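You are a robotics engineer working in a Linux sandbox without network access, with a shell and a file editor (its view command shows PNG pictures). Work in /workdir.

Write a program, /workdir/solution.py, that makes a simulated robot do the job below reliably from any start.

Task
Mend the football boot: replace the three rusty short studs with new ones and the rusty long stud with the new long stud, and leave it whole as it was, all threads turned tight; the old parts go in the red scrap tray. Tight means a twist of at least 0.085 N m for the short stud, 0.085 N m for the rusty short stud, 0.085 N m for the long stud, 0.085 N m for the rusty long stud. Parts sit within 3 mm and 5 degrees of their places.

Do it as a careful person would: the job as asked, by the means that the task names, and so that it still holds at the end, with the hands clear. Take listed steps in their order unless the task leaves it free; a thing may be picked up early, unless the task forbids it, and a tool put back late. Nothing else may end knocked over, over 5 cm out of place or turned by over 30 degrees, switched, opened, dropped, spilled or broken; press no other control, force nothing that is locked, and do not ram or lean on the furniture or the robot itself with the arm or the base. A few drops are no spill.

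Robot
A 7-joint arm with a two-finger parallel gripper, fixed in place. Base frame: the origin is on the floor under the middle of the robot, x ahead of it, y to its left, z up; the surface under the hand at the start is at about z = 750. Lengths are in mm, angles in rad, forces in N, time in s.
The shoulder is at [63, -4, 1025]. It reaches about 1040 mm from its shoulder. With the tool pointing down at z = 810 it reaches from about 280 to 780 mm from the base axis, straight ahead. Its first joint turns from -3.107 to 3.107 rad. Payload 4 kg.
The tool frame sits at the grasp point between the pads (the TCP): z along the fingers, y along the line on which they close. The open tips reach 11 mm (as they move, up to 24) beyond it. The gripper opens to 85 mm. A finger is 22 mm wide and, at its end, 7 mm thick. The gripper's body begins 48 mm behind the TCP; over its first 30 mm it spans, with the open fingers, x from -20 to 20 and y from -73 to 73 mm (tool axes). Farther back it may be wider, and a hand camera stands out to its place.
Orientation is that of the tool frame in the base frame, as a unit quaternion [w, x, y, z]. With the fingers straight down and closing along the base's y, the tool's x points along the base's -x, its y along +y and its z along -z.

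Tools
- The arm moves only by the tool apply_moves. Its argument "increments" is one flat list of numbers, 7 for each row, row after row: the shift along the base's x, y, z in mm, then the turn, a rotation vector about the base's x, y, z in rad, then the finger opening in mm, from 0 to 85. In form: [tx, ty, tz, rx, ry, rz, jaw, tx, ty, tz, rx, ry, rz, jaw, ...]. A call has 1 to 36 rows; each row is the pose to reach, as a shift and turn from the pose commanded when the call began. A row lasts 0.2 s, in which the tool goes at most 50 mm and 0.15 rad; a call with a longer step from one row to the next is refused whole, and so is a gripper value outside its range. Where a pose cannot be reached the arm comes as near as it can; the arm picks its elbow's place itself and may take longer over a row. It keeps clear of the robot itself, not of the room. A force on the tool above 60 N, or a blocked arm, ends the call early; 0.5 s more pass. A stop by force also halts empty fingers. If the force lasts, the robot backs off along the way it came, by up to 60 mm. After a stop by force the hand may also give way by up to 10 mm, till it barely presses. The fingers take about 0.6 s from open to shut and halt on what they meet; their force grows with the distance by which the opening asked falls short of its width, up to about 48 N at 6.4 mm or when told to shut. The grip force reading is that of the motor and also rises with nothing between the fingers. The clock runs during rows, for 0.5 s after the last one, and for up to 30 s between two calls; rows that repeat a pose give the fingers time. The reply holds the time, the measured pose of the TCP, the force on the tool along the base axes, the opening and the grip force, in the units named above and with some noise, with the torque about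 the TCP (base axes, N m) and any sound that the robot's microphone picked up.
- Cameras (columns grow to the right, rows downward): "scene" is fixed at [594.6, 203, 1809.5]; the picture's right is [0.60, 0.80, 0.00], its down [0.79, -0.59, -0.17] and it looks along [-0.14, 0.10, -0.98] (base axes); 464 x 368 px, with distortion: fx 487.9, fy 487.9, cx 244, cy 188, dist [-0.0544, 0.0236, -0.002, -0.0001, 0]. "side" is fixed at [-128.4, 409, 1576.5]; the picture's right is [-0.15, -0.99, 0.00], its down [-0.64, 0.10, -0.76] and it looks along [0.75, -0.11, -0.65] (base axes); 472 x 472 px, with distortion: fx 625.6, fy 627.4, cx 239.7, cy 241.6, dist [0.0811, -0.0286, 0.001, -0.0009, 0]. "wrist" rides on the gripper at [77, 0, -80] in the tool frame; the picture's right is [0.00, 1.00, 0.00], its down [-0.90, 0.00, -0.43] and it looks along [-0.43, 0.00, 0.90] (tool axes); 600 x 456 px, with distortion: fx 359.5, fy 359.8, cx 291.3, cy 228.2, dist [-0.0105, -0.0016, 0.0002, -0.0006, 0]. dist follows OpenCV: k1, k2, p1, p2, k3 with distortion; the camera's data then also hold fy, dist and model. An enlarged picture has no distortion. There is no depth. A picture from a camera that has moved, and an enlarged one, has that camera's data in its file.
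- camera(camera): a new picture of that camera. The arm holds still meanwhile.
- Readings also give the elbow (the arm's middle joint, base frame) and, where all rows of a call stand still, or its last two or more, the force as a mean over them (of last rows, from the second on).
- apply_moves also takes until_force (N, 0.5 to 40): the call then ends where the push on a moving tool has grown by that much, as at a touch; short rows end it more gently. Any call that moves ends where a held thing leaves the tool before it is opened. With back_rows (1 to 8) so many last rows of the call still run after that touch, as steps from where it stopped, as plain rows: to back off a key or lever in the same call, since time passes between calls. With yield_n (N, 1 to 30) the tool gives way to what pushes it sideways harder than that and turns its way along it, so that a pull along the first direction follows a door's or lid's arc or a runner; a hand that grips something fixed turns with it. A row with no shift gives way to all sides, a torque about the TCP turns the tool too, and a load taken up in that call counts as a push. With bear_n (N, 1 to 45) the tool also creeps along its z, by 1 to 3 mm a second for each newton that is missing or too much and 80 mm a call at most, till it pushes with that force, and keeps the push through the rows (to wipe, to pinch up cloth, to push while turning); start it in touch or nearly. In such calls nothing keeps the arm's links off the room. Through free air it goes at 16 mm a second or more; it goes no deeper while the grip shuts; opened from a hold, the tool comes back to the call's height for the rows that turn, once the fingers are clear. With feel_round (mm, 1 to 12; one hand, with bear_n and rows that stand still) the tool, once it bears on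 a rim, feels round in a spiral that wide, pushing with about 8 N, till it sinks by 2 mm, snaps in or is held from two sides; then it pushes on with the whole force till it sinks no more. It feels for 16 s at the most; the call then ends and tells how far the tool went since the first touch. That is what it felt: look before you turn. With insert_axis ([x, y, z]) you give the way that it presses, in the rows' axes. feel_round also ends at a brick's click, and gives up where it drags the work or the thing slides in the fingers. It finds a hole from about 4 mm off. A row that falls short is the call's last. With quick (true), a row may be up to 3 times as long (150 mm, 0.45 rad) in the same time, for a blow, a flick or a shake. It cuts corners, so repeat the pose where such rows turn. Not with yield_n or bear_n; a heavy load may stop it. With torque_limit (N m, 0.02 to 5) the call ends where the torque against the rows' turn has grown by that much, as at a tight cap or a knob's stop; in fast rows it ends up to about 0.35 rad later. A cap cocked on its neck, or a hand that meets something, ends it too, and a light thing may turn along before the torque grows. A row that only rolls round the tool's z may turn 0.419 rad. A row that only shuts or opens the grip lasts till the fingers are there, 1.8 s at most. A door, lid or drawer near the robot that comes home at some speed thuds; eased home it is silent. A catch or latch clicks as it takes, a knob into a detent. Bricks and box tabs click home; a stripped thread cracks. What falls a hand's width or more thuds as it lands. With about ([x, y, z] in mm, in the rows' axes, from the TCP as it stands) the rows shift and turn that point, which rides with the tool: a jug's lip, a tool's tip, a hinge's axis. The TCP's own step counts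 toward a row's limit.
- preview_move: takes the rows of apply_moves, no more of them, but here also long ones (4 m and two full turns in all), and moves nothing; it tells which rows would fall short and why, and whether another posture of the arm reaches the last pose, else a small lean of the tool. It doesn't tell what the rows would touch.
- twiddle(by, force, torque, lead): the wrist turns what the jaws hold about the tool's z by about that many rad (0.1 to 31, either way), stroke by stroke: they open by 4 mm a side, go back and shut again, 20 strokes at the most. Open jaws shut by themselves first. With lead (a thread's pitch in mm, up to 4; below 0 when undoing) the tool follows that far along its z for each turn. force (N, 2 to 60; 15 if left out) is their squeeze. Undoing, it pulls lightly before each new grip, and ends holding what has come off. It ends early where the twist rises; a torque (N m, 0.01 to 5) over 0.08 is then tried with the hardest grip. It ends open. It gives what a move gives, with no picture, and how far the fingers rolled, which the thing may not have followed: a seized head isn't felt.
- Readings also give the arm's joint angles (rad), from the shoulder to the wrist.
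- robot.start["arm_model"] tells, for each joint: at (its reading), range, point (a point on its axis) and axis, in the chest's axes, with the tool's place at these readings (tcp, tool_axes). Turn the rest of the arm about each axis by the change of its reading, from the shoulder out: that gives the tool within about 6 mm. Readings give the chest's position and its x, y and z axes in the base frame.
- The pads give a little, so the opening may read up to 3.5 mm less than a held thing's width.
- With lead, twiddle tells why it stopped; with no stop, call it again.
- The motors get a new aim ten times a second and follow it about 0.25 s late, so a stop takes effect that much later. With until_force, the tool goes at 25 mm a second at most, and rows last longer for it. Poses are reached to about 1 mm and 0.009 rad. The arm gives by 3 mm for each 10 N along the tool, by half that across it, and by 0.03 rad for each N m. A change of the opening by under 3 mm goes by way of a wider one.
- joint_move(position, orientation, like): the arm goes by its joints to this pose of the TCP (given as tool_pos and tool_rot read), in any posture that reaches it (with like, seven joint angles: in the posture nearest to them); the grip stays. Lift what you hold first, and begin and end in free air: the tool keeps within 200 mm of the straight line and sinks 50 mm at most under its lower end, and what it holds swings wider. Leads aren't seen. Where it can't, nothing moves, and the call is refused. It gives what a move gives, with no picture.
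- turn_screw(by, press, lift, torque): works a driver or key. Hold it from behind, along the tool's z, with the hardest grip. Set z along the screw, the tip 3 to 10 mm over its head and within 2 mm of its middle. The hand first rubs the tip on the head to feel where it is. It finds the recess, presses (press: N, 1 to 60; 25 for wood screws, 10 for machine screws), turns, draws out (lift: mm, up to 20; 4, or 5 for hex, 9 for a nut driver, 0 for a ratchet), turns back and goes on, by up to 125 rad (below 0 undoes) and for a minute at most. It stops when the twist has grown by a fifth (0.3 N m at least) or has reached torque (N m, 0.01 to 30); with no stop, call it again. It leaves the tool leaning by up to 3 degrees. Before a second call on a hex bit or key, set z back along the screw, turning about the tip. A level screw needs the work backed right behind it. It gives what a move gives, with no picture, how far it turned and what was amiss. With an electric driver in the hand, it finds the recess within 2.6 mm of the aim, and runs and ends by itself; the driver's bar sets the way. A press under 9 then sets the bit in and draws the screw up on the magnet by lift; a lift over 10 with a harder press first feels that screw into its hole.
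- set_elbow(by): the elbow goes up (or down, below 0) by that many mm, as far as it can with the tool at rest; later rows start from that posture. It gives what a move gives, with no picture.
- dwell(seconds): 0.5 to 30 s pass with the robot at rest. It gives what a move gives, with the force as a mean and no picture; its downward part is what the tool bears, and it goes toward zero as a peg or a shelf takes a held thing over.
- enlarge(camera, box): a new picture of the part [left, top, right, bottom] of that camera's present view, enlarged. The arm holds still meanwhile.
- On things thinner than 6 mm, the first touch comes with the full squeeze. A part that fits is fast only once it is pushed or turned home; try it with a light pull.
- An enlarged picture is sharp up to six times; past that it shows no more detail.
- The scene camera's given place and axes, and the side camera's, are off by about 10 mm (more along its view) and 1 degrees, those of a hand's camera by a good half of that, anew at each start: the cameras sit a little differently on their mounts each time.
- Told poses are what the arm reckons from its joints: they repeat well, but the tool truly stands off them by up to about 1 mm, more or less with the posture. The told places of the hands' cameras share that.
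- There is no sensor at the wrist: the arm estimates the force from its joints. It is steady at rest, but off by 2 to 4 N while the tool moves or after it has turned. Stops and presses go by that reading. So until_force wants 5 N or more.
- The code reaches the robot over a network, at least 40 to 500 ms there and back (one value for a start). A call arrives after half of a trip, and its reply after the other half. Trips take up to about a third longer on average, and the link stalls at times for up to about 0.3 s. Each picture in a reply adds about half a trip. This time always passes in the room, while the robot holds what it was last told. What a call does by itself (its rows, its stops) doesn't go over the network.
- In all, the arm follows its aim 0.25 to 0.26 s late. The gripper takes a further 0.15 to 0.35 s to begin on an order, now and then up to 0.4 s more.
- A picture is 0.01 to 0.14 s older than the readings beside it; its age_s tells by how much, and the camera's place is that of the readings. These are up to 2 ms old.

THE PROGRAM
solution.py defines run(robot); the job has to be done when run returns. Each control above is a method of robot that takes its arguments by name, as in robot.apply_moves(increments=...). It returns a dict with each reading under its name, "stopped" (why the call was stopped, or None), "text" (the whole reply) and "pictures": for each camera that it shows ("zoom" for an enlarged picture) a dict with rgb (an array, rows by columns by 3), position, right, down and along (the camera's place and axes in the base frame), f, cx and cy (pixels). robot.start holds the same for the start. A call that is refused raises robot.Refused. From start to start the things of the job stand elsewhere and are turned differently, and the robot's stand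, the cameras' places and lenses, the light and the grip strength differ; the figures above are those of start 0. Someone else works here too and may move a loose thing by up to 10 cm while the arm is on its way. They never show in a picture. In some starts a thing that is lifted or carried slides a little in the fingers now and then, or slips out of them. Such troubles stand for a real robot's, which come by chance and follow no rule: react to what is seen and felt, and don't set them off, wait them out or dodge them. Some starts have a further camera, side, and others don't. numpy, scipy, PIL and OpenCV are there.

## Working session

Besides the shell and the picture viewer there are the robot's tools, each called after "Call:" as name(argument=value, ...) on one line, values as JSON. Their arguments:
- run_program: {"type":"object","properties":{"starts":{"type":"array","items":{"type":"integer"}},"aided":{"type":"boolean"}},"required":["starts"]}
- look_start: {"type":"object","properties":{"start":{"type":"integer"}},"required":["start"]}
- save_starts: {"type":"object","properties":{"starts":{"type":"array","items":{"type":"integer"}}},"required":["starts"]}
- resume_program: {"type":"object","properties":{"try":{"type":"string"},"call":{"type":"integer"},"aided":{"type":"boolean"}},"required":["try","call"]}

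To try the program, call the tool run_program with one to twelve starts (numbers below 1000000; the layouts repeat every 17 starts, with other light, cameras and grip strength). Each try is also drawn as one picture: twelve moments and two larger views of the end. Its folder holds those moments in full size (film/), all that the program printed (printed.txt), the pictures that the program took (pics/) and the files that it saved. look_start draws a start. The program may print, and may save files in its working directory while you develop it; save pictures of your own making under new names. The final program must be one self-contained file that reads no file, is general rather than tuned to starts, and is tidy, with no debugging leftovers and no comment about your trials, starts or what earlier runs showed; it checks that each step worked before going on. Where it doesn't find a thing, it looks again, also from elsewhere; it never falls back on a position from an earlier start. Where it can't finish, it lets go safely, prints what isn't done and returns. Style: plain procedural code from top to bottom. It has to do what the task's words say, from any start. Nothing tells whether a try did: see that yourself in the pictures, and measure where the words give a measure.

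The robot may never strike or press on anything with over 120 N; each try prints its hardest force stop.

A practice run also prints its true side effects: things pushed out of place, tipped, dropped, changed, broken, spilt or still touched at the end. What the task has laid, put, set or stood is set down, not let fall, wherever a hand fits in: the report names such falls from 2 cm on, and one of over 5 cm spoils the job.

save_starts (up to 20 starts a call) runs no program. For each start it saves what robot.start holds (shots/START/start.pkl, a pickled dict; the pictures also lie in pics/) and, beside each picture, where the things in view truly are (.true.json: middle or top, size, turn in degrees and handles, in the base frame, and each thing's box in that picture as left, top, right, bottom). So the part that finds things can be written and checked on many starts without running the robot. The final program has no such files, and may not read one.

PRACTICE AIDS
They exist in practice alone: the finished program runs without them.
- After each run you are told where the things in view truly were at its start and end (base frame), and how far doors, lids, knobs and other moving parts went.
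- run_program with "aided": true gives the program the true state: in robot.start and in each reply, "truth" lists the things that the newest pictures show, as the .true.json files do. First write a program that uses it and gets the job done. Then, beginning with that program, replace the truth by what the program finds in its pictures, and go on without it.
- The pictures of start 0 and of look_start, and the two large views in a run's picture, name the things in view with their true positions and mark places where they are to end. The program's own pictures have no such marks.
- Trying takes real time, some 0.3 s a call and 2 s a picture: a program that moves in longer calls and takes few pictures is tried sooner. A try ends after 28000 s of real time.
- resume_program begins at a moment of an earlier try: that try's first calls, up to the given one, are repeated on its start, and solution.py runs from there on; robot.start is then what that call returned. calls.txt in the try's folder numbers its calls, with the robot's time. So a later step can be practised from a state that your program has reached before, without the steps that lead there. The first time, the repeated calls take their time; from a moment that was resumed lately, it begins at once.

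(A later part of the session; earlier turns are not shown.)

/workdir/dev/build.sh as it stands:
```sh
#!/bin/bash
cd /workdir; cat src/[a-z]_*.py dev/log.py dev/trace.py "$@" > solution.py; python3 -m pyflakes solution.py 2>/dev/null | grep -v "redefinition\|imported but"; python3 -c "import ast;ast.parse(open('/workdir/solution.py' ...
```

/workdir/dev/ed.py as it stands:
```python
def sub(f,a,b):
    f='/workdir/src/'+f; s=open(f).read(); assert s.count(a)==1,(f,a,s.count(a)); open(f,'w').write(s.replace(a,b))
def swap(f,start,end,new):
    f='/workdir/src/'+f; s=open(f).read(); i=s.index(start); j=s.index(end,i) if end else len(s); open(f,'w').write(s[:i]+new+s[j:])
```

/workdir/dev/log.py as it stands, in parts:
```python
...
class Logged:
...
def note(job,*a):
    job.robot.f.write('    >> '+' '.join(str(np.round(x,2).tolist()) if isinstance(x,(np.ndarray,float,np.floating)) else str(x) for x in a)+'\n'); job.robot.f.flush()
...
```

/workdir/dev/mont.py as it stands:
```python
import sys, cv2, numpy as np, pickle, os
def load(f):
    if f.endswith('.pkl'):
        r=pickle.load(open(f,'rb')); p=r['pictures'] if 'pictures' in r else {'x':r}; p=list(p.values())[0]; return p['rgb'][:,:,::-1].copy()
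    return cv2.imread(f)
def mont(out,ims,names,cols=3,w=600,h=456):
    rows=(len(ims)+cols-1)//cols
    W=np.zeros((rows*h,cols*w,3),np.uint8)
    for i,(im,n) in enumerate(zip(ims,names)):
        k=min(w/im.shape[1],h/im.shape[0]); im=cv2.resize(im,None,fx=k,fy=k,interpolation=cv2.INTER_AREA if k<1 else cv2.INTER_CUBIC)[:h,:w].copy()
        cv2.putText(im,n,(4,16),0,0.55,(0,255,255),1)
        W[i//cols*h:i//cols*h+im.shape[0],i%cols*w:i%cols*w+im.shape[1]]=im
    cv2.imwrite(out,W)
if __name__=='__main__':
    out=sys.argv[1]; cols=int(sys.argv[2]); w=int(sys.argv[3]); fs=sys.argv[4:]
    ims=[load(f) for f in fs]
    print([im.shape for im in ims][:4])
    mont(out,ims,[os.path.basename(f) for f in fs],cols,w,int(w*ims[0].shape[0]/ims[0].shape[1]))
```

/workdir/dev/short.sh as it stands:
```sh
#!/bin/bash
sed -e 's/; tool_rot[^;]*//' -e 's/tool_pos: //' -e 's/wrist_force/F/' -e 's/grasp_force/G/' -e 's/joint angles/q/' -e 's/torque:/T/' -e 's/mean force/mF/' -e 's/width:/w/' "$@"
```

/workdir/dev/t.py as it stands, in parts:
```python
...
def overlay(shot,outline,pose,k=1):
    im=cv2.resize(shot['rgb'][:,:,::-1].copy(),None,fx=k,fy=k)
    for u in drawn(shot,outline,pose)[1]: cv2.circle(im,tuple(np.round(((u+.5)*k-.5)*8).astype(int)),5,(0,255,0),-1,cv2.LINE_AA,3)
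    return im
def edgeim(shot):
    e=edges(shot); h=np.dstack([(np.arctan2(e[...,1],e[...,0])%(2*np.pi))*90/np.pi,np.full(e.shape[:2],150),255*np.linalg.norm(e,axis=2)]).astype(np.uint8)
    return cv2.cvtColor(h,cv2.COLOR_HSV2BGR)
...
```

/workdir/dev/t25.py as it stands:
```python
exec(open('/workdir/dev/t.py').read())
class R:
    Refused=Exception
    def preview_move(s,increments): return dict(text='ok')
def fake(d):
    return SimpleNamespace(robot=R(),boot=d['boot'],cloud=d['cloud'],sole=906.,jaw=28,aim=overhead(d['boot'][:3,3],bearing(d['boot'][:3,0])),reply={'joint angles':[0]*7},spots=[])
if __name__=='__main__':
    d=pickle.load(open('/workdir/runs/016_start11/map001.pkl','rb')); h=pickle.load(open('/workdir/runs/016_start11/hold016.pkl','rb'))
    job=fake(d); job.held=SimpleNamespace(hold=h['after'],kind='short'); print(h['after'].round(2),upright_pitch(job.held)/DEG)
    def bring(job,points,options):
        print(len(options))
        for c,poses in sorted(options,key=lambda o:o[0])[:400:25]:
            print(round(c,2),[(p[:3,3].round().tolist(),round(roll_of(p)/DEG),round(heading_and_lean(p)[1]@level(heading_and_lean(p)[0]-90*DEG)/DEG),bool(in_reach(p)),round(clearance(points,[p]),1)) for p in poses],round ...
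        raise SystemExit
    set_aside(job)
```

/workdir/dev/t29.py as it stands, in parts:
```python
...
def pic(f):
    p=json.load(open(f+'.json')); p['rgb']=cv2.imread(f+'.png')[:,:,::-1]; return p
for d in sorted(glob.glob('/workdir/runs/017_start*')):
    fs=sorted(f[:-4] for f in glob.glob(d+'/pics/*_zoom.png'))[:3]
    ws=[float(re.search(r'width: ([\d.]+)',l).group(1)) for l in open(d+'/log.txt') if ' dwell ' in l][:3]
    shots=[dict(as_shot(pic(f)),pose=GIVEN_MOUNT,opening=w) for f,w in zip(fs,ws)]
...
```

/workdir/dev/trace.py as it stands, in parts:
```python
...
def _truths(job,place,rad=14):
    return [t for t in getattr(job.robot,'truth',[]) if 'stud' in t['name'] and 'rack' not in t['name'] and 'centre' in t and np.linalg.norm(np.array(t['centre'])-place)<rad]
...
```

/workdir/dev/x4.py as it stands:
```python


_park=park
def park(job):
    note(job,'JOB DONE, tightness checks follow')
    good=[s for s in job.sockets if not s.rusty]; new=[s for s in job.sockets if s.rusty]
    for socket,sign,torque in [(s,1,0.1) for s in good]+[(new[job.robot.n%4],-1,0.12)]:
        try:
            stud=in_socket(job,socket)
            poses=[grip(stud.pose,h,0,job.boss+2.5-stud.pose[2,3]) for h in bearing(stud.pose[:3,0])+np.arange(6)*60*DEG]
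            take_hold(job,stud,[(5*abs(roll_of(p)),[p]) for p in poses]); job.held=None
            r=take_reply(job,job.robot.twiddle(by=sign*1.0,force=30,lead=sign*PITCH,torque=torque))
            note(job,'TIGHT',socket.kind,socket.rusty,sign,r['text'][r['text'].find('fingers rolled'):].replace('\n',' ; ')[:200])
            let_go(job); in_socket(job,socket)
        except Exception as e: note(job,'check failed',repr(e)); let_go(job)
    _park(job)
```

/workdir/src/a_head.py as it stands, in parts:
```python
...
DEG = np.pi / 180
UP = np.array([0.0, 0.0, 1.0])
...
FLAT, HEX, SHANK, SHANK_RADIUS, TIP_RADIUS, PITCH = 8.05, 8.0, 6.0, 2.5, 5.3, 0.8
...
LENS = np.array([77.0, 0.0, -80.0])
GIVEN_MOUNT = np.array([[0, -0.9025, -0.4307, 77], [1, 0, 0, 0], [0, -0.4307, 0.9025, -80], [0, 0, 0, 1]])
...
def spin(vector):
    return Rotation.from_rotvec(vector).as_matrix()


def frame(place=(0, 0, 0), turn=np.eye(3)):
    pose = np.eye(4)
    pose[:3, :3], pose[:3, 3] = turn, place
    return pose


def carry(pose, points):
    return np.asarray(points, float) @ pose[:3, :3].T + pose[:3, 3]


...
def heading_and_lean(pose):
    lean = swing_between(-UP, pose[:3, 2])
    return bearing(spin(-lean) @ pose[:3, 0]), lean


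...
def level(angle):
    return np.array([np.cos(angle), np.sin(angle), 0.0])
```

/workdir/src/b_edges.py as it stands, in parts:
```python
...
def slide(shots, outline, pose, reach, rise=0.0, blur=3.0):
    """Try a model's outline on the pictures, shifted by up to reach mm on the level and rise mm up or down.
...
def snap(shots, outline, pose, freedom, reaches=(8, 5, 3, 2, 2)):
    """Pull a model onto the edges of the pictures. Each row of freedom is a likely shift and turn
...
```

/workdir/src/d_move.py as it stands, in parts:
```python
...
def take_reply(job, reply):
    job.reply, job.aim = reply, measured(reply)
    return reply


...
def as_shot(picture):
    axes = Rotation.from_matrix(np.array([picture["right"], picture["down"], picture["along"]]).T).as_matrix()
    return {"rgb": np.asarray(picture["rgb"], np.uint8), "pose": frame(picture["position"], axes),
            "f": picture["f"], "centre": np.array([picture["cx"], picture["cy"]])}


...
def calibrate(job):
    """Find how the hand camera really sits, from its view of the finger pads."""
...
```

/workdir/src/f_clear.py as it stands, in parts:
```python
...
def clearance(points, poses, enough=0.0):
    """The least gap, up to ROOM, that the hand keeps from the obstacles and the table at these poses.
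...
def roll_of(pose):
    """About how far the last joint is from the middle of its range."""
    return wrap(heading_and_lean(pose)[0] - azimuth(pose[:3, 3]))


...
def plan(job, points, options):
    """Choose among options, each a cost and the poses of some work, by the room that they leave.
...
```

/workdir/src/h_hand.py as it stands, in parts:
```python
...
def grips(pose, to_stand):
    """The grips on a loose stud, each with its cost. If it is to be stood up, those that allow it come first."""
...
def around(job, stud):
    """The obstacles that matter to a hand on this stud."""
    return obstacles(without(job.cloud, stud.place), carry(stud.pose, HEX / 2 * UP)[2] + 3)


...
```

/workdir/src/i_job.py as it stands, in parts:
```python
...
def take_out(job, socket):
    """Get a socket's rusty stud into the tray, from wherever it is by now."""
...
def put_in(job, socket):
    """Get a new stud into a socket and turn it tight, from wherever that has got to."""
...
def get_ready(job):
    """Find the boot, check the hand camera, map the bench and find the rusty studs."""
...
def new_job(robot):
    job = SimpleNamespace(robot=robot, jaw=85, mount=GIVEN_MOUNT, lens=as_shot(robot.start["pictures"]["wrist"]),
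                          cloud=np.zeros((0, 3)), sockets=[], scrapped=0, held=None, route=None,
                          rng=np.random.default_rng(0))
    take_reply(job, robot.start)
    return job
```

```bash
cd /workdir && cat > dev/t30.py <<'E'
exec(open('/workdir/dev/t29.py').read().split('for d in sorted')[0])
d='/workdir/runs/017_start25'
fs=sorted(f[:-4] for f in glob.glob(d+'/pics/*_zoom.png'))[:3]
ws=[float(re.search(r'width: ([\d.]+)',l).group(1)) for l in open(d+'/log.txt') if ' dwell ' in l][:3]; print(ws)
shots=[dict(as_shot(pic(f)),pose=GIVEN_MOUNT,opening=w) for f,w in zip(fs,ws)]
tries = [slide(shots[-1:], pad_outline, frame(LENS + depth * UP), 35, blur=4.0)[0] for depth in range(-27, 28, 3)]
for s,g in tries: print(round(float(s),2),(g[:3,3]-LENS).round(1))
sc, guess = max(tries, key=lambda found: found[0])
pose, score = snap(shots, pad_outline, guess, np.diag([8, 8, 8, 0.012, 0.012, 0.012]), (16, 12, 8, 8, 5, 3, 2, 2))
cv2.imwrite('/workdir/my/cal25.png',np.vstack([np.hstack([overlay(s,pad_outline,pose)[:440,:590] for s in shots]),np.hstack([edgeim(s)[:440,:590] for s in shots])]))
E
python3 dev/t30.py; dev/short.sh runs/017_start25/log.txt | cut -c1-220
```

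```text
[58.0, 38.0, 18.0]
0.0 [-35. -35. -27.]
0.0 [-35. -35. -24.]
0.0 [-35. -35. -21.]
0.37 [  5.8   7.6 -18. ]
0.4 [  3.4   7.6 -15. ]
0.4 [  1.6   7.6 -12. ]
0.4 [-0.8  7.6 -9. ]
0.39 [-2.6  7.6 -6. ]
0.38 [-12.2   7.6  -3. ]
0.4 [-13.4   7.6   0. ]
0.4 [-14.    7.6   3. ]
0.41 [-11.    7.6   6. ]
0.41 [-13.4   7.6   9. ]
0.39 [-15.2   8.2  12. ]
0.38 [-17.    8.2  15. ]
0.37 [-19.4   8.8  18. ]
0.37 [-21.2   7.6  21. ]
0.36 [-23.6   8.2  24. ]
0.35 [-25.4   8.2  27. ]
#1 camera {} | taken
#2 joint_move {} | t: 10.6 ; [468.7, -123.8, 1065.1] ; F: [-5.3, 2.7, 1.3] ; T [0.23, -0.61, -0.03] ; w 85.1 ; G: 0.0 ; q: [-0.091, 0.002, 0.34, 1.895, -0.243, 0.852, 0.55]
#3 apply_moves {'increments': 1, 'last': [0.0, 0.0, 0.0, 0.0, 0.0, 0.0, 58.0]} | t: 11.8 ; [468.7, -123.8, 1065.0] ; F: [-5.1, 2.7, 1.2] ; mF: [-5.39, 2.73, 1.22] ; T [0.23, -0.58, 0.07] ; w 58.0 ; G: 0.1 ; q: [-0.093, 0
#4 dwell {'seconds': 0.5} | t: 12.9 ; [468.7, -123.8, 1065.1] ; F: [-4.7, 2.4, 1.5] ; mF: [-4.98, 2.55, 1.48] ; T [0.28, -0.54, 0.12] ; w 58.0 ; G: 0.1 ; q: [-0.093, 0.003, 0.342, 1.894, -0.25, 0.855, 0.565]
#5 enlarge {'box': [110, 181, 471, 456]} | 1.64 times; it has an f, cx and cy of its own
#6 apply_moves {'increments': 1, 'last': [0.0, 0.0, 0.0, 0.0, 0.0, 0.0, 38.0]} | t: 14.3 ; [468.7, -123.8, 1065.0] ; F: [-4.4, 2.3, 1.7] ; mF: [-4.51, 2.49, 1.58] ; T [0.27, -0.46, 0.09] ; w 38.0 ; G: 0.0 ; q: [-0.093, 0
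#7 dwell {'seconds': 0.5} | t: 15.4 ; [468.7, -123.8, 1065.0] ; F: [-4.6, 2.6, 1.7] ; mF: [-4.24, 2.32, 1.64] ; T [0.27, -0.45, 0.07] ; w 38.0 ; G: 0.0 ; q: [-0.093, 0.003, 0.342, 1.894, -0.25, 0.855, 0.565]
#8 enlarge {'box': [142, 229, 439, 455]} | 1.99 times; it has an f, cx and cy of its own
#9 apply_moves {'increments': 1, 'last': [0.0, 0.0, 0.0, 0.0, 0.0, 0.0, 18.0]} | t: 16.8 ; [468.7, -123.8, 1065.0] ; F: [-4.8, 2.7, 1.7] ; mF: [-4.57, 2.69, 1.58] ; T [0.25, -0.47, 0.07] ; w 18.0 ; G: 0.0 ; q: [-0.093, 0
#10 dwell {'seconds': 0.5} | t: 17.9 ; [468.7, -123.8, 1065.0] ; F: [-4.5, 2.4, 1.3] ; mF: [-4.85, 2.56, 1.57] ; T [0.27, -0.49, 0.1] ; w 18.0 ; G: 0.0 ; q: [-0.093, 0.003, 0.342, 1.894, -0.25, 0.855, 0.565]
#11 enlarge {'box': [174, 254, 407, 431]} | 2.55 times; it has an f, cx and cy of its own
```

View /workdir/my/cal25.png

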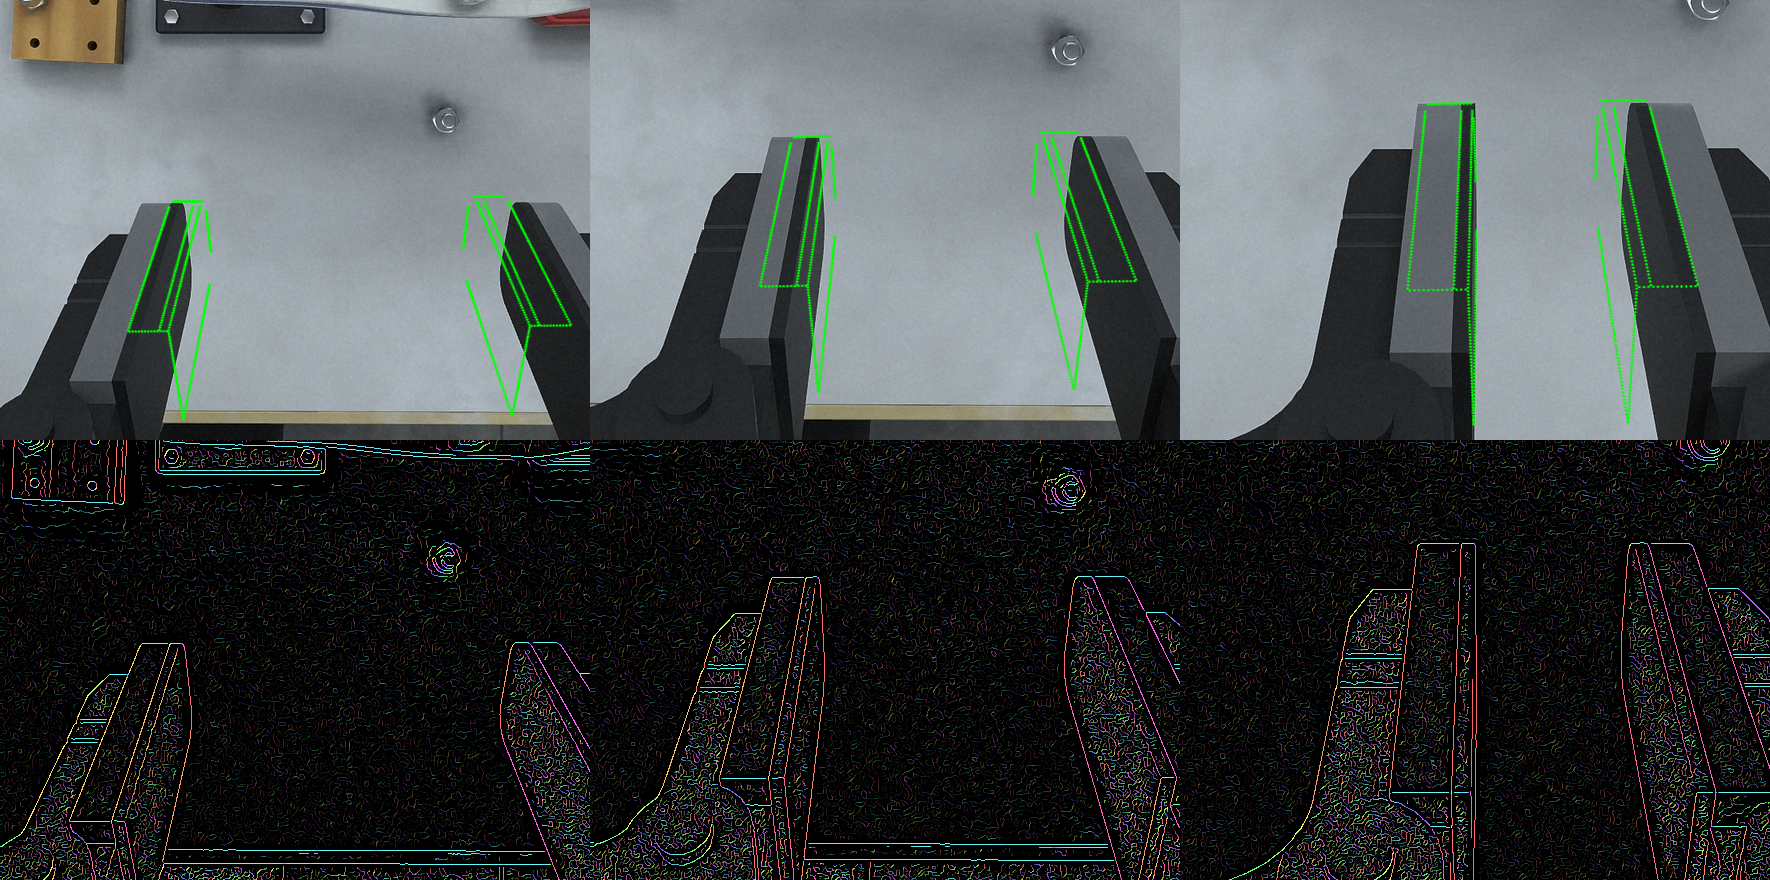

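```bash
cd /workdir && cat > /tmp/e.py <<'E'
import sys; sys.path.insert(0,'/workdir/dev')
from ed import *
sub('d_move.py','''    tries = [slide(shots[-1:], pad_outline, frame(LENS + depth * UP), 35, blur=4.0)[0] for depth in range(-27, 28, 3)]
''','''    tries = [slide(shots[1:], pad_outline, frame(LENS + (x, y, z)), 6, blur=4.0)[0]
             for x in range(-30, 31, 10) for y in range(-20, 21, 10) for z in range(-32, 33, 4)]
''')
E
python3 /tmp/e.py
cat > dev/t29.py <<'E'
exec(open('/workdir/dev/t.py').read())
import json,re,time,os
def pic(f):
    p=json.load(open(f+'.json')); p['rgb']=cv2.imread(f+'.png')[:,:,::-1]; return p
for d in sorted(glob.glob('/workdir/runs/01[4-7]_start*')):
    fs=sorted((f[:-4] for f in glob.glob(d+'/pics/*_zoom.png')),key=lambda f:int(f.split('/')[-1].split('_')[0]))[:3]
    if len(fs)<3 or int(fs[0].split('/')[-1][:3])>20: continue
    ws=[float(re.search(r'width: ([\d.]+)',l).group(1)) for l in open(d+'/log.txt') if ' dwell ' in l][:3]
    it=iter(zip(fs,ws)); job=SimpleNamespace(robot=SimpleNamespace(dwell=lambda seconds:None),reply={},aim=np.eye(4),mount=None)
    set_jaw=lambda j,o:None; take_reply=lambda j,r:None
    def photo(job,*a):
        f,w=next(it); job.reply['width']=w; return as_shot(pic(f))
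    _s=globals().setdefault('_snap0',snap)
    def snap(shots,o,g,*a):
        r=_snap0(shots,o,g,*a); print(d[-11:],(g[:3,3]-LENS).round(1),(r[0][:3,3]-LENS).round(1),round(r[1],2),end=' '); return r
    t=time.time(); print(calibrate(job),'%.1fs'%(time.time()-t))
E
python3 dev/t29.py
```

```text
/014_start2 [4.2 4.8 0. ] [2.9 3.8 0.2] 0.86 True 5.5s
/014_start4 [ 8.2 -1.8 -8. ] [ 8.7 -1.8 -8.4] 0.83 True 5.8s
/016_start1 [ 3.   5.8 -4. ] [ 2.   5.7 -4.5] 0.86 True 5.4s
016_start11 [-2.4  2.4  8. ] [-2.5  3.   6.3] 0.86 True 5.3s
016_start12 [1.8 3.  8. ] [1.  3.9 6. ] 0.85 True 5.3s
016_start14 [-2.4 -7.   4. ] [-0.2 -7.1  1.1] 0.86 True 5.4s
/016_start3 [-5.2 -0.   4. ] [-6.6 -0.2  4.5] 0.87 True 5.3s
/016_start6 [ 4.2  3.  -8. ] [ 4.1  3.  -5.3] 0.84 True 5.3s
/016_start7 [-6.  -2.4  0. ] [-3.9 -2.9 -3.4] 0.85 True 5.3s
/016_start9 [-2.4  5.4  0. ] [-1.2  4.2 -3.7] 0.84 True 5.1s
017_start17 [ 4.6 -3.6  0. ] [ 5.9 -3.7 -0.6] 0.83 True 5.2s
017_start19 [ 0.  -1.2  4. ] [-0.3 -0.9  1.6] 0.88 True 5.2s
017_start21 [-7.6 -3.  12. ] [-7.6 -3.1 11.5] 0.86 True 5.1s
017_start22 [-4.2 -1.8  0. ] [-4.1 -1.9 -2.3] 0.88 True 5.2s
017_start25 [  4.8   8.2 -16. ] [  3.9   7.8 -14.5] 0.76 True 5.1s
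017_start26 [-1.2 -0.6 -4. ] [-0.7  0.4 -5.2] 0.84 True 5.2s
017_start27 [-1.2  1.8  8. ] [-0.2  1.6  5.8] 0.85 True 5.1s
017_start28 [-5.4 -5.8 12. ] [-4.8 -5.4  8. ] 0.88 True 5.3s
017_start29 [-10.6  -1.2   8. ] [-9.6 -0.7  6.2] 0.87 True 5.2s
017_start30 [-7.6  4.6 12. ] [-6.3  5.5 10.7] 0.87 True 5.3s
017_start31 [ 4.6  3.6 -8. ] [ 6.4  4.  -9.1] 0.84 True 5.2s
017_start32 [7.  2.4 0. ] [ 7.1  1.9 -2.8] 0.86 True 5.3s
```

```bash
cd /workdir && cat > dev/t31.py <<'E'
exec(open('/workdir/dev/t25.py').read().split("if __name__")[0])
import time
d=pickle.load(open('/workdir/runs/016_start12/map001.pkl','rb'))
def desc(p):
    hh,l=heading_and_lean(p); return '%s roll %.0f pitch %.0f'%(p[:3,3].round().tolist(),roll_of(p)/DEG,l@level(hh-90*DEG)/DEG)
job=fake(d); print(np.array(d['spots'][:6]).round())
for yaw in (86,101,116,131):
    pose=frame([618,-54,756],spin((yaw+30)*DEG*UP)); stud=SimpleNamespace(pose=pose,kind='short',place=carry(pose,7*UP))
    pts=around(job,stud); r,_=plan(job,pts,grips(pose,True)); print(desc(r[-1]),r[0][:3,3].round(),clearance(pts,r))
E
python3 dev/t31.py; grep '>>' runs/016_start12/log.txt | cut -c1-170 | sed -n 13,30p
```

```text
[[ 724.  121.  782.]
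 [ 665.  121.  780.]
 [ 615.  -54.  767.]
 [ 689.   87.  779.]
 [ 550. -112.  777.]
 [ 585. -223.  772.]]
[607.0, -53.0, 781.0] roll 2 pitch 50 [542. -47. 976.] 11.887000325209238
[607.0, -55.0, 781.0] roll 11 pitch 50 [542. -49. 976.] 12.0
[609.0, -48.0, 781.0] roll -29 pitch 50 [544. -42. 976.] 12.0
[607.0, -50.0, 781.0] roll -14 pitch 50 [543. -44. 976.] 12.0
    >> hold011 [0.23, 0.0, 26.64] -> [0.23, 0.0, 26.64] pitch 0.08 -> 0.08 best 0.48 TRUTH rusty short stud err [-0.4, 0.5, 0.3] yaw -20.0(10) tilt 0(0)
    >> bring short 0.16
    >> identify id012 [706.16, -135.7, 921.27] None [] cpu 1.93
    >> identify id013 [706.16, -135.7, 921.27] None [] cpu 1.96
    >> identify id014 [549.56, -112.3, 776.79] None [] cpu 1.84
    >> identify id015 [549.56, -112.3, 776.79] None [] cpu 1.99
    >> identify id016 [585.25, -222.82, 771.57] None [] cpu 2.03
    >> identify id017 [585.25, -222.82, 771.57] None [] cpu 1.87
    >> identify id018 [614.67, -53.57, 766.54] short False 0.58 -0.01 [616.61, -53.79, 756.21] tilt 0.0 TRUTH short stud err [-1.4, 0.2, 0.2] yaw 86.0(57) tilt 0(0) cpu 1
    >> plan [605.29, -53.2, 781.16] roll 2.6 pitch 50.0 far [540.49, -46.88, 977.18] gap 11.86 cpu 1.08
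    >> close019 moved [0.59, -0.02, 0.0] score 0.55 width 16.0 TRUTH short stud err [-0.8, 0.2, 0.2] yaw 86.0(56) tilt 0(0)
    >> hold020 [-11.75, 0.0, 24.74] -> [-11.75, 0.0, 24.74] pitch 50.1 -> 50.1 best 0.43 TRUTH short stud err [-1.2, 0.3, 0.5] yaw 86.0(56) tilt 0(0)
    >> plan [694.88, -133.78, 942.83] roll 1.83 pitch 50.1 far [694.88, -133.78, 977.83] gap 12.0 cpu 0.08
    >> hold021 [-11.75, 0.0, 24.74] -> [-11.75, 0.0, 24.74] pitch 50.1 -> 50.1 best 0.45 TRUTH short stud err [-0.9, 0.4, -0.3] yaw 80.0(50) tilt 0(0)
    >> bring short 0.07
    >> identify id022 [706.16, -135.7, 921.27] short False 0.64 -0.01 [706.38, -135.74, 918.4] tilt 0.0 TRUTH short stud err [-0.6, 0.3, 0.4] yaw 20.0(50) tilt 0(0) cpu 0
    >> plan [706.38, -135.74, 940.1] roll 61.74 pitch 0.0 far [706.38, -135.74, 977.18] gap 12.0 cpu 0.01
    >> close023 moved [0.04, 0.04, 0.0] score 0.71 width 16.0 TRUTH short stud err [-0.6, 0.3, 0.4] yaw 20.0(50) tilt 0(0)
```

```bash
cd /workdir && cat > dev/x5.py <<'E'


def run(robot):
    job = new_job(robot)
    get_ready(job)
    socket=[s for s in job.sockets if s.rusty and s.kind=='short'][0]
    take_out(job,socket); put_in(job,socket)
    job.sockets=[s for s in job.sockets if not s.rusty]+[socket]*4
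    park(job)
E
dev/build.sh dev/x4.py dev/x5.py
```

```text
(no output)
```

Call:
run_program(starts=[28], aided=true)

```text
start 28: the program ran to its end; ended at 891 s after 322 calls; force stops 0; side effects: none; picture: runs/018_start28/film.png
truly, at the start (base frame, mm): short stud middle [596.0, 134.0, 759.0], turned -110.0 degrees; short stud middle [658.0, 221.0, 775.0], turned -90.0 degrees; short stud middle [649.0, -36.0, 918.0], turned 0.0 degrees; short stud middle [688.0, 183.0, 775.0], turned -90.0 degrees; long stud middle [718.0, 221.0, 778.0], turned -90.0 degrees; long stud middle [699.0, 94.0, 922.0], turned 0.0 degrees; rusty short stud middle [655.0, -88.0, 918.0], turned 0.0 degrees; rusty short stud middle [701.0, -88.0, 918.0], turned 0.0 degrees; rusty short stud middle [707.0, -36.0, 918.0], turned 0.0 degrees; rusty long stud middle [656.0, 94.0, 922.0], turned 0.0 degrees; scrap tray top [682.0, -205.0, 754.0], turned -90.0 degrees
truly, at the end (base frame, mm): short stud middle [655.0, -88.0, 918.0], turned 26.0 degrees; short stud middle [658.0, 221.0, 775.0], turned -90.0 degrees; short stud middle [649.0, -36.0, 918.0], turned 0.0 degrees; short stud middle [688.0, 183.0, 775.0], turned -90.0 degrees; long stud middle [718.0, 221.0, 778.0], turned -90.0 degrees; long stud middle [699.0, 94.0, 922.0], turned 0.0 degrees; rusty short stud middle [675.0, -215.0, 765.0], turned -169.0 degrees; rusty short stud middle [701.0, -88.0, 918.0], turned 0.0 degrees; rusty short stud middle [707.0, -36.0, 918.0], turned 0.0 degrees; rusty long stud middle [656.0, 94.0, 922.0], turned 0.0 degrees; scrap tray top [682.0, -205.0, 754.0], turned -90.0 degrees; water mister trigger middle [685.0, 283.0, 915.0], turned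 to -0.0 degrees (shut 0.0, open 22.0); conditioner bottle pump middle [790.0, -119.0, 897.0], slid to -0.0 (shut 0.0, open 11.0); lid middle [790.0, 54.0, 838.0], turned 90.0 degrees; lid middle [789.0, 9.0, 811.0], turned 90.0 degrees; lid middle [787.0, -31.0, 811.0], turned 90.0 degrees
truly, parts that move: conditioner bottle pump slides from 0 (shut) to 11 (open) mm: -0 at the start, -0 to -0 on the way, -0 at the end; water mister trigger turns from 0 (shut) to 22 (open) degrees: -0 at the start, -0 to -0 on the way, -0 at the end; white foam cleaner bottle pump slides from 0 (shut) to 11 (open) mm: -0 at the start, -0 to -0 on the way, -0 at the end; acetone dish pump slides from 0 (shut) to 6 (open) mm: -0 at the start, -0 to -0 on the way, -0 at the end; amber soap bottle pump slides from 0 (shut) to 11 (open) mm: -0 at the start, -0 to -0 on the way, -0 at the end
```

```bash
cd /workdir; grep '>>' runs/018_start28/log.txt | cut -c1-215 | sed -n '12,70p'
```

```text
    >> plan [674.67, -215.08, 786.79] roll -59.93 pitch 0.0 far [674.67, -215.08, 976.0] gap 12.0 cpu 1.09
    >> hold011 [-0.87, 0.0, 26.79] -> [-0.87, 0.0, 26.79] pitch -0.08 -> -0.08 best 0.48 TRUTH rusty short stud err [0.2, 0.6, 2.4] yaw -169.0(41) tilt 0(1)
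    >> bring short 1.21
    >> identify id012 [654.92, -87.38, 920.61] None [] cpu 3.48
    >> identify id013 [654.92, -87.38, 920.61] None [] cpu 3.22
    >> identify id014 [596.96, 135.23, 761.11] short False 0.6 -0.01 [591.99, 135.1, 760.6] tilt 112.0 TRUTH short stud err [0.6, 0.4, -0.3] yaw -110.0(114) tilt 112(112) cpu 2.39
    >> plan [592.56, 135.02, 776.93] roll 157.13 pitch -10.0 far [592.56, 135.02, 976.0] gap 8.5 cpu 0.15
    >> close015 moved [0.17, -0.1, 0.0] score 0.68 width 18.5 TRUTH short stud err [-0.3, 0.4, -0.3] yaw -110.0(115) tilt 112(112)
    >> hold016 [2.98, 0.0, 15.52] -> [2.98, 0.0, 15.52] pitch -121.69 -> -121.69 best 0.67 TRUTH short stud err [-0.1, 0.1, 0.8] yaw -110.0(115) tilt 112(112)
    >> plan [526.33, 180.97, 772.82] roll 29.45 pitch -31.69 far [463.3, 156.51, 976.0] gap 12.0 cpu 0.17
    >> hold017 [2.98, 0.0, 15.52] -> [2.98, 0.0, 15.52] pitch -121.69 -> -121.69 best 0.71 TRUTH short stud err [-0.3, 0.3, 0.3] yaw 141.0(-40) tilt 89(90)
    >> bring short 3.68
    >> identify id018 [518.43, 171.51, 761.73] short False 0.67 0.0 [519.75, 174.04, 761.07] tilt 112.0 TRUTH short stud err [-0.2, 0.4, 0.2] yaw 129.0(-6) tilt 111(112) cpu 2.72
    >> plan [517.41, 171.16, 775.86] roll 30.33 pitch 0.0 far [517.41, 171.16, 976.0] gap 12.0 cpu 0.12
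    >> close019 moved [-0.0, 0.38, 0.0] score 0.7 width 18.5 TRUTH short stud err [0.8, -0.2, 0.2] yaw 130.0(-6) tilt 112(112)
    >> hold020 [4.11, 0.0, 15.13] -> [4.11, 0.0, 15.13] pitch -112.0 -> -112.0 best 0.57 TRUTH short stud err [-0.3, 0.2, 0.2] yaw 130.0(-6) tilt 112(112)
    >> plan [560.92, -151.1, 773.62] roll -29.68 pitch -22.0 far [560.92, -151.1, 976.0] gap 12.0 cpu 0.23
    >> hold021 [4.11, 0.0, 15.13] -> [4.11, 0.0, 15.13] pitch -112.0 -> -112.0 best 0.59 TRUTH short stud err [0.5, 0.2, 0.5] yaw 44.0(-136) tilt 90(90)
    >> bring short 3.18
    >> identify id022 [554.67, -145.17, 761.16] short False 0.61 0.01 [560.27, -148.92, 758.48] tilt 90.0 TRUTH short stud err [-0.2, 0.7, 0.5] yaw 44.0(-137) tilt 90(90) cpu 1.61
    >> plan [546.3, -134.12, 774.27] roll -31.24 pitch 55.0 far [546.3, -134.12, 976.0] gap 12.0 cpu 0.14
    >> close023 moved [-0.42, 0.04, 0.0] score 0.57 width 18.5 TRUTH short stud err [-0.6, 0.7, 0.5] yaw 44.0(-136) tilt 90(90)
    >> hold024 [-0.49, 0.0, 25.2] -> [-0.49, 0.0, 25.2] pitch -35.17 -> -35.17 best 0.48 TRUTH short stud err [0.1, 0.9, 0.7] yaw 44.0(-136) tilt 90(90)
    >> plan [652.36, -102.07, 938.7] roll -90.19 pitch -35.17 far [652.36, -102.07, 976.0] gap 12.0 cpu 0.05
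    >> hold025 [-0.49, 0.0, 25.2] -> [-0.49, 0.0, 25.2] pitch -35.17 -> -35.17 best 0.49 TRUTH short stud err [0.1, -0.5, 0.8] yaw 20.0(110) tilt 0(0)
    >> bring short 0.3
    >> identify id026 [654.92, -87.38, 920.61] short False 0.65 -0.01 [654.79, -87.47, 918.2] tilt 0.0 TRUTH short stud err [-0.2, 0.5, 0.2] yaw -38.0(52) tilt 0(0) cpu 0.56
    >> plan [654.79, -87.47, 940.55] roll 59.9 pitch 0.0 far [654.79, -87.47, 976.0] gap 12.0 cpu 0.01
    >> close027 moved [0.06, 0.06, 0.0] score 0.78 width 16.1 TRUTH short stud err [-0.2, 0.6, 0.2] yaw -38.0(52) tilt 0(0)
    >> identify id028 [654.92, -87.38, 920.61] short False 0.69 -0.01 [654.83, -87.45, 913.13] tilt 0.0 TRUTH short stud err [-0.2, 0.6, 0.1] yaw 21.0(51) tilt 0(0) cpu 0.58
    >> JOB DONE, tightness checks follow
    >> identify id029 [699.53, 94.52, 920.57] long False 0.67 -0.01 [699.47, 94.74, 913.2] tilt 0.0 TRUTH long stud err [0.5, 0.7, -0.3] yaw 0.0(30) tilt 0(0) cpu 0.56
    >> plan [699.47, 94.74, 940.55] roll 21.8 pitch 0.0 far [699.47, 94.74, 976.0] gap 12.0 cpu 0.02
    >> close030 moved [-0.36, -0.29, 0.0] score 0.74 width 16.1 TRUTH long stud err [0.1, 0.5, -0.3] yaw 0.0(30) tilt 0(0)
    >> TIGHT long False 1 fingers rolled: 0.0 ; strokes: 2 ; stopped: the twist at the wrist rose to the torque asked for
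    >> identify id031 [699.53, 94.52, 920.57] long False 0.65 -0.01 [699.45, 94.44, 913.5] tilt 0.0 TRUTH long stud err [0.5, 0.4, 0.0] yaw 0.0(30) tilt 0(0) cpu 0.56
    >> identify id032 [648.84, -35.39, 920.84] short False 0.69 -0.01 [648.86, -35.44, 913.65] tilt 0.0 TRUTH short stud err [-0.1, 0.6, 0.6] yaw 0.0(30) tilt 0(0) cpu 0.55
    >> plan [648.86, -35.44, 940.55] roll -26.54 pitch 0.0 far [648.86, -35.44, 976.0] gap 12.0 cpu 0.02
    >> close033 moved [0.07, -0.05, 0.0] score 0.72 width 16.1 TRUTH short stud err [-0.1, 0.5, 0.6] yaw 0.0(30) tilt 0(0)
    >> TIGHT short False 1 fingers rolled: 0.017 ; strokes: 2 ; stopped: the twist at the wrist rose to the torque asked for
    >> identify id034 [648.84, -35.39, 920.84] short False 0.68 -0.01 [648.82, -35.46, 913.35] tilt 0.0 TRUTH short stud err [-0.2, 0.5, 0.4] yaw 0.0(30) tilt 0(0) cpu 0.59
    >> identify id035 [654.92, -87.38, 920.61] short False 0.68 -0.01 [654.84, -87.57, 913.84] tilt 0.0 TRUTH short stud err [-0.2, 0.4, 0.8] yaw 21.0(52) tilt 0(0) cpu 0.56
    >> plan [654.84, -87.57, 940.55] roll 0.36 pitch 0.0 far [654.84, -87.57, 976.0] gap 12.0 cpu 0.02
    >> close036 moved [0.31, 0.15, 0.0] score 0.75 width 16.1 TRUTH short stud err [0.2, 0.6, 0.8] yaw 21.0(52) tilt 0(0)
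    >> TIGHT short True -1 fingers rolled: -0.035 ; strokes: 2 ; stopped: the twist at the wrist rose to the torque asked for
    >> identify id037 [654.92, -87.38, 920.61] short False 0.69 -0.01 [654.91, -87.42, 913.82] tilt 0.0 TRUTH short stud err [-0.1, 0.6, 0.8] yaw 26.0(56) tilt 0(0) cpu 0.58
```

```bash
cd /workdir && grep -n "twiddle" runs/018_start28/calls.txt | tail -8 | cut -c1-200; grep "twiddle" runs/018_start28/log.txt | tail -6 | dev/short.sh | cut -c1-400; grep -rn "crack\|sound" runs/01[0-8]*/log.txt | cut -c1-100 | head; grep -n "torque" dev/e[5-8].py | head -20
```

```text
235:235 628.5 s twiddle
239:239 663.8 s twiddle
243:243 699.7 s twiddle
247:247 735.6 s twiddle
251:251 777.3 s twiddle
272:272 811.6 s twiddle
294:294 846.7 s twiddle
315:315 881.5 s twiddle
#243 twiddle {'by': 6.283185307179586, 'force': 30, 'lead': 0.8, 'torque': 0.2} | t: 699.7 ; [655.4, -87.7, 939.3] ; F: [0.6, 0.3, -4.1] ; mF: [0.62, 0.33, -4.21] ; T [-0.02, 0.13, -0.3] ; w 24.7 ; G: 0.1 ; q: [0.063, 0.806, 0.487, 1.04, -0.358, 1.372, -1.874] ; fingers rolled: 6.283 ; strokes: 3
#247 twiddle {'by': 6.283185307179586, 'force': 30, 'lead': 0.8, 'torque': 0.2} | t: 735.6 ; [654.9, -87.6, 939.1] ; F: [1.0, -0.2, -3.8] ; mF: [0.9, -0.38, -3.92] ; T [-0.09, 0.21, -0.41] ; w 24.7 ; G: 0.1 ; q: [0.066, 0.798, 0.483, 1.059, -0.354, 1.351, -1.869] ; fingers rolled: 6.283 ; strokes: 3
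#251 twiddle {'by': 6.283185307179586, 'force': 30, 'lead': 0.8, 'torque': 0.2} | t: 777.3 ; [655.0, -88.0, 939.9] ; F: [-2.3, -0.1, 0.1] ; mF: [-2.21, -0.15, 0.06] ; T [-0.01, -0.14, 0.01] ; w 24.7 ; G: 0.0 ; q: [-0.145, 0.78, 0.019, 1.03, -0.023, 1.332, -0.026] ; fingers rolled: 5.219 ; strokes: 4 ; stopped: the twist at the wrist rose to the torque asked for
#272 twiddle {'by': 1.0, 'force': 30, 'lead': 0.8, 'torque': 0.1} | t: 811.6 ; [699.4, 94.1, 941.2] ; F: [0.8, 0.6, 0.1] ; mF: [0.9, 0.54, 0.07] ; T [-0.18, -0.02, 0.05] ; w 24.7 ; G: 0.2 ; q: [0.14, 0.911, -0.014, 0.763, 0.014, 1.464, 0.367] ; fingers rolled: 0.0 ; strokes: 2 ; stopped: the twist at the wrist rose to the torque asked for
#294 twiddle {'by': 1.0, 'force': 30, 'lead': 0.8, 'torque': 0.1} | t: 846.7 ; [649.1, -35.7, 940.7] ; F: [0.2, 0.1, 0.6] ; mF: [0.11, -0.02, 0.72] ; T [0.06, 0.05, -0.1] ; w 24.7 ; G: 0.0 ; q: [0.007, 0.754, 0.147, 1.082, -0.099, 1.318, -0.405] ; fingers rolled: 0.017 ; strokes: 2 ; stopped: the twist at the wrist rose to the torque asked for
#315 twiddle {'by': -1.0, 'force': 30, 'lead': -0.8, 'torque': 0.12} | t: 881.5 ; [655.1, -87.7, 941.1] ; F: [-0.9, 0.1, -1.6] ; mF: [-1.01, 0.22, -1.54] ; T [-0.03, -0.27, 0.06] ; w 24.7 ; G: 0.0 ; q: [-0.106, 0.771, 0.096, 1.042, -0.07, 1.323, 0.106] ; fingers rolled: -0.035 ; strokes: 2 ; stopped: the twist at the wrist rose to the torque asked for
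dev/e7.py:18:    tw(by=14.0,force=30,lead=0.8,torque=0.13); near(zoom('d4',H,150),H)
dev/e7.py:20:        tw(by=2.0,force=30,lead=0.8,torque=tq); near(zoom('d5',H,150),H)
```

```bash
cd /workdir && cat > dev/x6.py <<'E'


def run(robot):
    robot=Logged(robot); _last['f']=robot.f
    job=SimpleNamespace(robot=robot,jaw=28,mount=GIVEN_MOUNT); take_reply(job,robot.start)
    def yaw():
        robot.enlarge(camera='wrist',box=[200,200,400,352])
        return [(t['yaw'],t['centre']) for t in _truths(job,np.array([655,-88,918.]))]
    def tw(by,torque):
        r=take_reply(job,robot.twiddle(by=by,force=30,lead=float(np.sign(by)*PITCH),torque=torque))
        note(job,'TW',by,torque,r['text'][r['text'].find('fingers rolled'):].replace('\n',' ; ')[:110],[l for l in r['text'].split('\n') if 'sound' in l or 'crack' in l],yaw())
    note(job,'yaw',yaw())
    tw(4.19,0.2)
    for torque in (0.03,0.05,0.08,0.1,0.15,0.2): tw(1.5,torque)
    for torque in (0.03,0.05,0.08,0.09): tw(-0.6,torque)
    for torque in (0.2,0.3,0.4): tw(1.5,torque)
    for torque in (0.09,0.12,0.2): tw(-0.6,torque)
    for torque in (0.4,0.5,0.7,1.0,1.5): tw(1.5,torque)
E
dev/build.sh dev/x6.py; sed -n 246,251p runs/018_start28/calls.txt
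```

```text
246 703.2 s apply_moves
247 735.6 s twiddle
248 736.6 s apply_moves
249 737.7 s apply_moves
250 738.7 s apply_moves
251 777.3 s twiddle
```

Call:
resume_program(try="018_start28", call=250, aided=true)

```text
start 28: the program ran to its end; ended at 1046 s after 45 calls; force stops 0; side effects: none; picture: runs/019_start28/film.png
truly, at the start (base frame, mm): short stud middle [596.0, 134.0, 759.0], turned -110.0 degrees; short stud middle [658.0, 221.0, 775.0], turned -90.0 degrees; short stud middle [649.0, -36.0, 918.0], turned 0.0 degrees; short stud middle [688.0, 183.0, 775.0], turned -90.0 degrees; long stud middle [718.0, 221.0, 778.0], turned -90.0 degrees; long stud middle [699.0, 94.0, 922.0], turned 0.0 degrees; rusty short stud middle [655.0, -88.0, 918.0], turned 0.0 degrees; rusty short stud middle [701.0, -88.0, 918.0], turned 0.0 degrees; rusty short stud middle [707.0, -36.0, 918.0], turned 0.0 degrees; rusty long stud middle [656.0, 94.0, 922.0], turned 0.0 degrees; scrap tray top [682.0, -205.0, 754.0], turned -90.0 degrees
truly, at the end (base frame, mm): short stud middle [655.0, -88.0, 918.0], turned 21.0 degrees; short stud middle [658.0, 221.0, 775.0], turned -90.0 degrees; short stud middle [649.0, -36.0, 918.0], turned 0.0 degrees; short stud middle [688.0, 183.0, 775.0], turned -90.0 degrees; long stud middle [718.0, 221.0, 778.0], turned -90.0 degrees; long stud middle [699.0, 94.0, 922.0], turned 0.0 degrees; rusty short stud middle [675.0, -215.0, 765.0], turned -169.0 degrees; rusty short stud middle [701.0, -88.0, 918.0], turned 0.0 degrees; rusty short stud middle [707.0, -36.0, 918.0], turned 0.0 degrees; rusty long stud middle [656.0, 94.0, 922.0], turned 0.0 degrees; scrap tray top [682.0, -205.0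, 754.0], turned -90.0 degrees; conditioner bottle pump middle [790.0, -119.0, 897.0], slid to -0.0 (shut 0.0, open 11.0); conditioner bottle middle [788.0, -118.0, 813.0], turned 110.0 degrees; lid middle [787.0, -31.0, 811.0], turned 90.0 degrees; lid middle [846.0, -153.0, 921.0], turned 78.0 degrees; lid middle [789.0, 9.0, 811.0], turned 90.0 degrees
truly, parts that move: conditioner bottle pump slides from 0 (shut) to 11 (open) mm: -0 at the start, -0 to -0 on the way, -0 at the end; water mister trigger turns from 0 (shut) to 22 (open) degrees: -0 at the start, -0 to -0 on the way, -0 at the end; white foam cleaner bottle pump slides from 0 (shut) to 11 (open) mm: -0 at the start, -0 to -0 on the way, -0 at the end; acetone dish pump slides from 0 (shut) to 6 (open) mm: -0 at the start, -0 to -0 on the way, -0 at the end; amber soap bottle pump slides from 0 (shut) to 11 (open) mm: -0 at the start, -0 to -0 on the way, -0 at the end
```

```bash
cd /workdir; grep '>>' runs/019_start28/log.txt | cut -c1-215
```

```text
    >> yaw [(-38.0, [655.0, -88.0, 919.0])]
    >> TW 4.19 0.2 fingers rolled: 4.189 ; strokes: 2 [] [(81.0, [655.0, -88.0, 918.0])]
    >> TW 1.5 0.03 fingers rolled: 0.559 ; strokes: 2 ; stopped: the twist at the wrist rose to the torque asked for [] [(41.0, [655.0, -88.0, 918.0])]
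    >> TW 1.5 0.05 fingers rolled: 0.035 ; strokes: 2 ; stopped: the twist at the wrist rose to the torque asked for [] [(39.0, [655.0, -88.0, 918.0])]
    >> TW 1.5 0.08 fingers rolled: 0.035 ; strokes: 2 ; stopped: the twist at the wrist rose to the torque asked for [] [(35.0, [655.0, -88.0, 918.0])]
    >> TW 1.5 0.1 fingers rolled: 0.035 ; strokes: 2 ; stopped: the twist at the wrist rose to the torque asked for [] [(34.0, [655.0, -88.0, 918.0])]
    >> TW 1.5 0.15 fingers rolled: 0.035 ; strokes: 2 ; stopped: the twist at the wrist rose to the torque asked for [] [(26.0, [655.0, -88.0, 918.0])]
    >> TW 1.5 0.2 fingers rolled: 0.035 ; strokes: 2 ; stopped: the twist at the wrist rose to the torque asked for [] [(22.0, [655.0, -88.0, 918.0])]
    >> TW -0.6 0.03 fingers rolled: 0.0 ; strokes: 2 ; stopped: the twist at the wrist rose to the torque asked for [] [(23.0, [655.0, -88.0, 918.0])]
    >> TW -0.6 0.05 fingers rolled: 0.0 ; strokes: 2 ; stopped: the twist at the wrist rose to the torque asked for [] [(23.0, [655.0, -88.0, 918.0])]
    >> TW -0.6 0.08 fingers rolled: -0.017 ; strokes: 2 ; stopped: the twist at the wrist rose to the torque asked for [] [(25.0, [655.0, -88.0, 918.0])]
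    >> TW -0.6 0.09 fingers rolled: -0.035 ; strokes: 2 ; stopped: the twist at the wrist rose to the torque asked for [] [(27.0, [655.0, -88.0, 918.0])]
    >> TW 1.5 0.2 fingers rolled: 0.035 ; strokes: 2 ; stopped: the twist at the wrist rose to the torque asked for [] [(21.0, [655.0, -88.0, 918.0])]
    >> TW 1.5 0.3 fingers rolled: 0.017 ; strokes: 2 ; stopped: the twist at the wrist rose to the torque asked for [] [(21.0, [655.0, -88.0, 918.0])]
    >> TW 1.5 0.4 fingers rolled: 0.017 ; strokes: 2 ; stopped: the twist at the wrist rose to the torque asked for [] [(21.0, [655.0, -88.0, 918.0])]
    >> TW -0.6 0.09 fingers rolled: -0.035 ; strokes: 2 ; stopped: the twist at the wrist rose to the torque asked for [] [(21.0, [655.0, -88.0, 918.0])]
    >> TW -0.6 0.12 fingers rolled: -0.035 ; strokes: 2 ; stopped: the twist at the wrist rose to the torque asked for [] [(23.0, [655.0, -88.0, 918.0])]
    >> TW -0.6 0.2 fingers rolled: -0.593 ; strokes: 1 [] [(56.0, [655.0, -88.0, 918.0])]
    >> TW 1.5 0.4 fingers rolled: 1.03 ; strokes: 2 ; stopped: the twist at the wrist rose to the torque asked for [] [(21.0, [655.0, -88.0, 918.0])]
    >> TW 1.5 0.5 fingers rolled: 1.501 ; strokes: 2 [] [(21.0, [655.0, -88.0, 918.0])]
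    >> TW 1.5 0.7 fingers rolled: 0.524 ; strokes: 3 ; stopped: the twist at the wrist rose to the torque asked for [] [(21.0, [655.0, -88.0, 918.0])]
    >> TW 1.5 1.0 fingers rolled: 1.501 ; strokes: 2 [] [(21.0, [655.0, -88.0, 918.0])]
    >> TW 1.5 1.5 fingers rolled: 1.501 ; strokes: 2 [] [(21.0, [655.0, -88.0, 918.0])]
```

```bash
cd /workdir && grep -rn "fingers rolled" dev/*.py | head -5; python3 - <<'E'
import pickle,glob
for f in sorted(glob.glob('/workdir/runs/0[01]*/*.pkl'))[:400]:
    try: r=pickle.load(open(f,'rb'))
    except Exception: continue
    if isinstance(r,dict) and 'text' in r and 'rolled' in r['text']: print(f,r.keys()); break
E
cat runs/00[5-9]*/printed.txt | grep -i "keys\|dict_keys" | head -3; head -c 600 tools_dump.py
```

```text
dev/x4.py:13:            note(job,'TIGHT',socket.kind,socket.rusty,sign,r['text'][r['text'].find('fingers rolled'):].replace('\n',' ; ')[:200])
dev/x6.py:11:        note(job,'TW',by,torque,r['text'][r['text'].find('fingers rolled'):].replace('\n',' ; ')[:110],[l for l in r['text'].split('\n') if 'sound' in l or 'crack' in l],yaw())
import pickle, json, numpy as np, cv2, sys
for s in range(17):
    d=pickle.load(open(f'shots/{s}/start.pkl','rb'))
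    t=json.load(open(f'shots/{s}/pics/000_scene.true.json'))
    print('==',s,d['tool_pos'],d['joint angles'],d['chest position'], {c:(np.round(p['position']).tolist(),p['f']) for c,p in d['pictures'].items()})
    o=[]
    for x in t['things']:
        if 'size' not in x: o.append(str(x)); continue
        o.append('%s %s y%d t%s'%(''.join(w[0] for w in x['name'].split()),[int(v) for v in x.get('centre',x.get('top'))],x['yaw'],x.get('tilt')))
    print('   ','; '.join(o))
```

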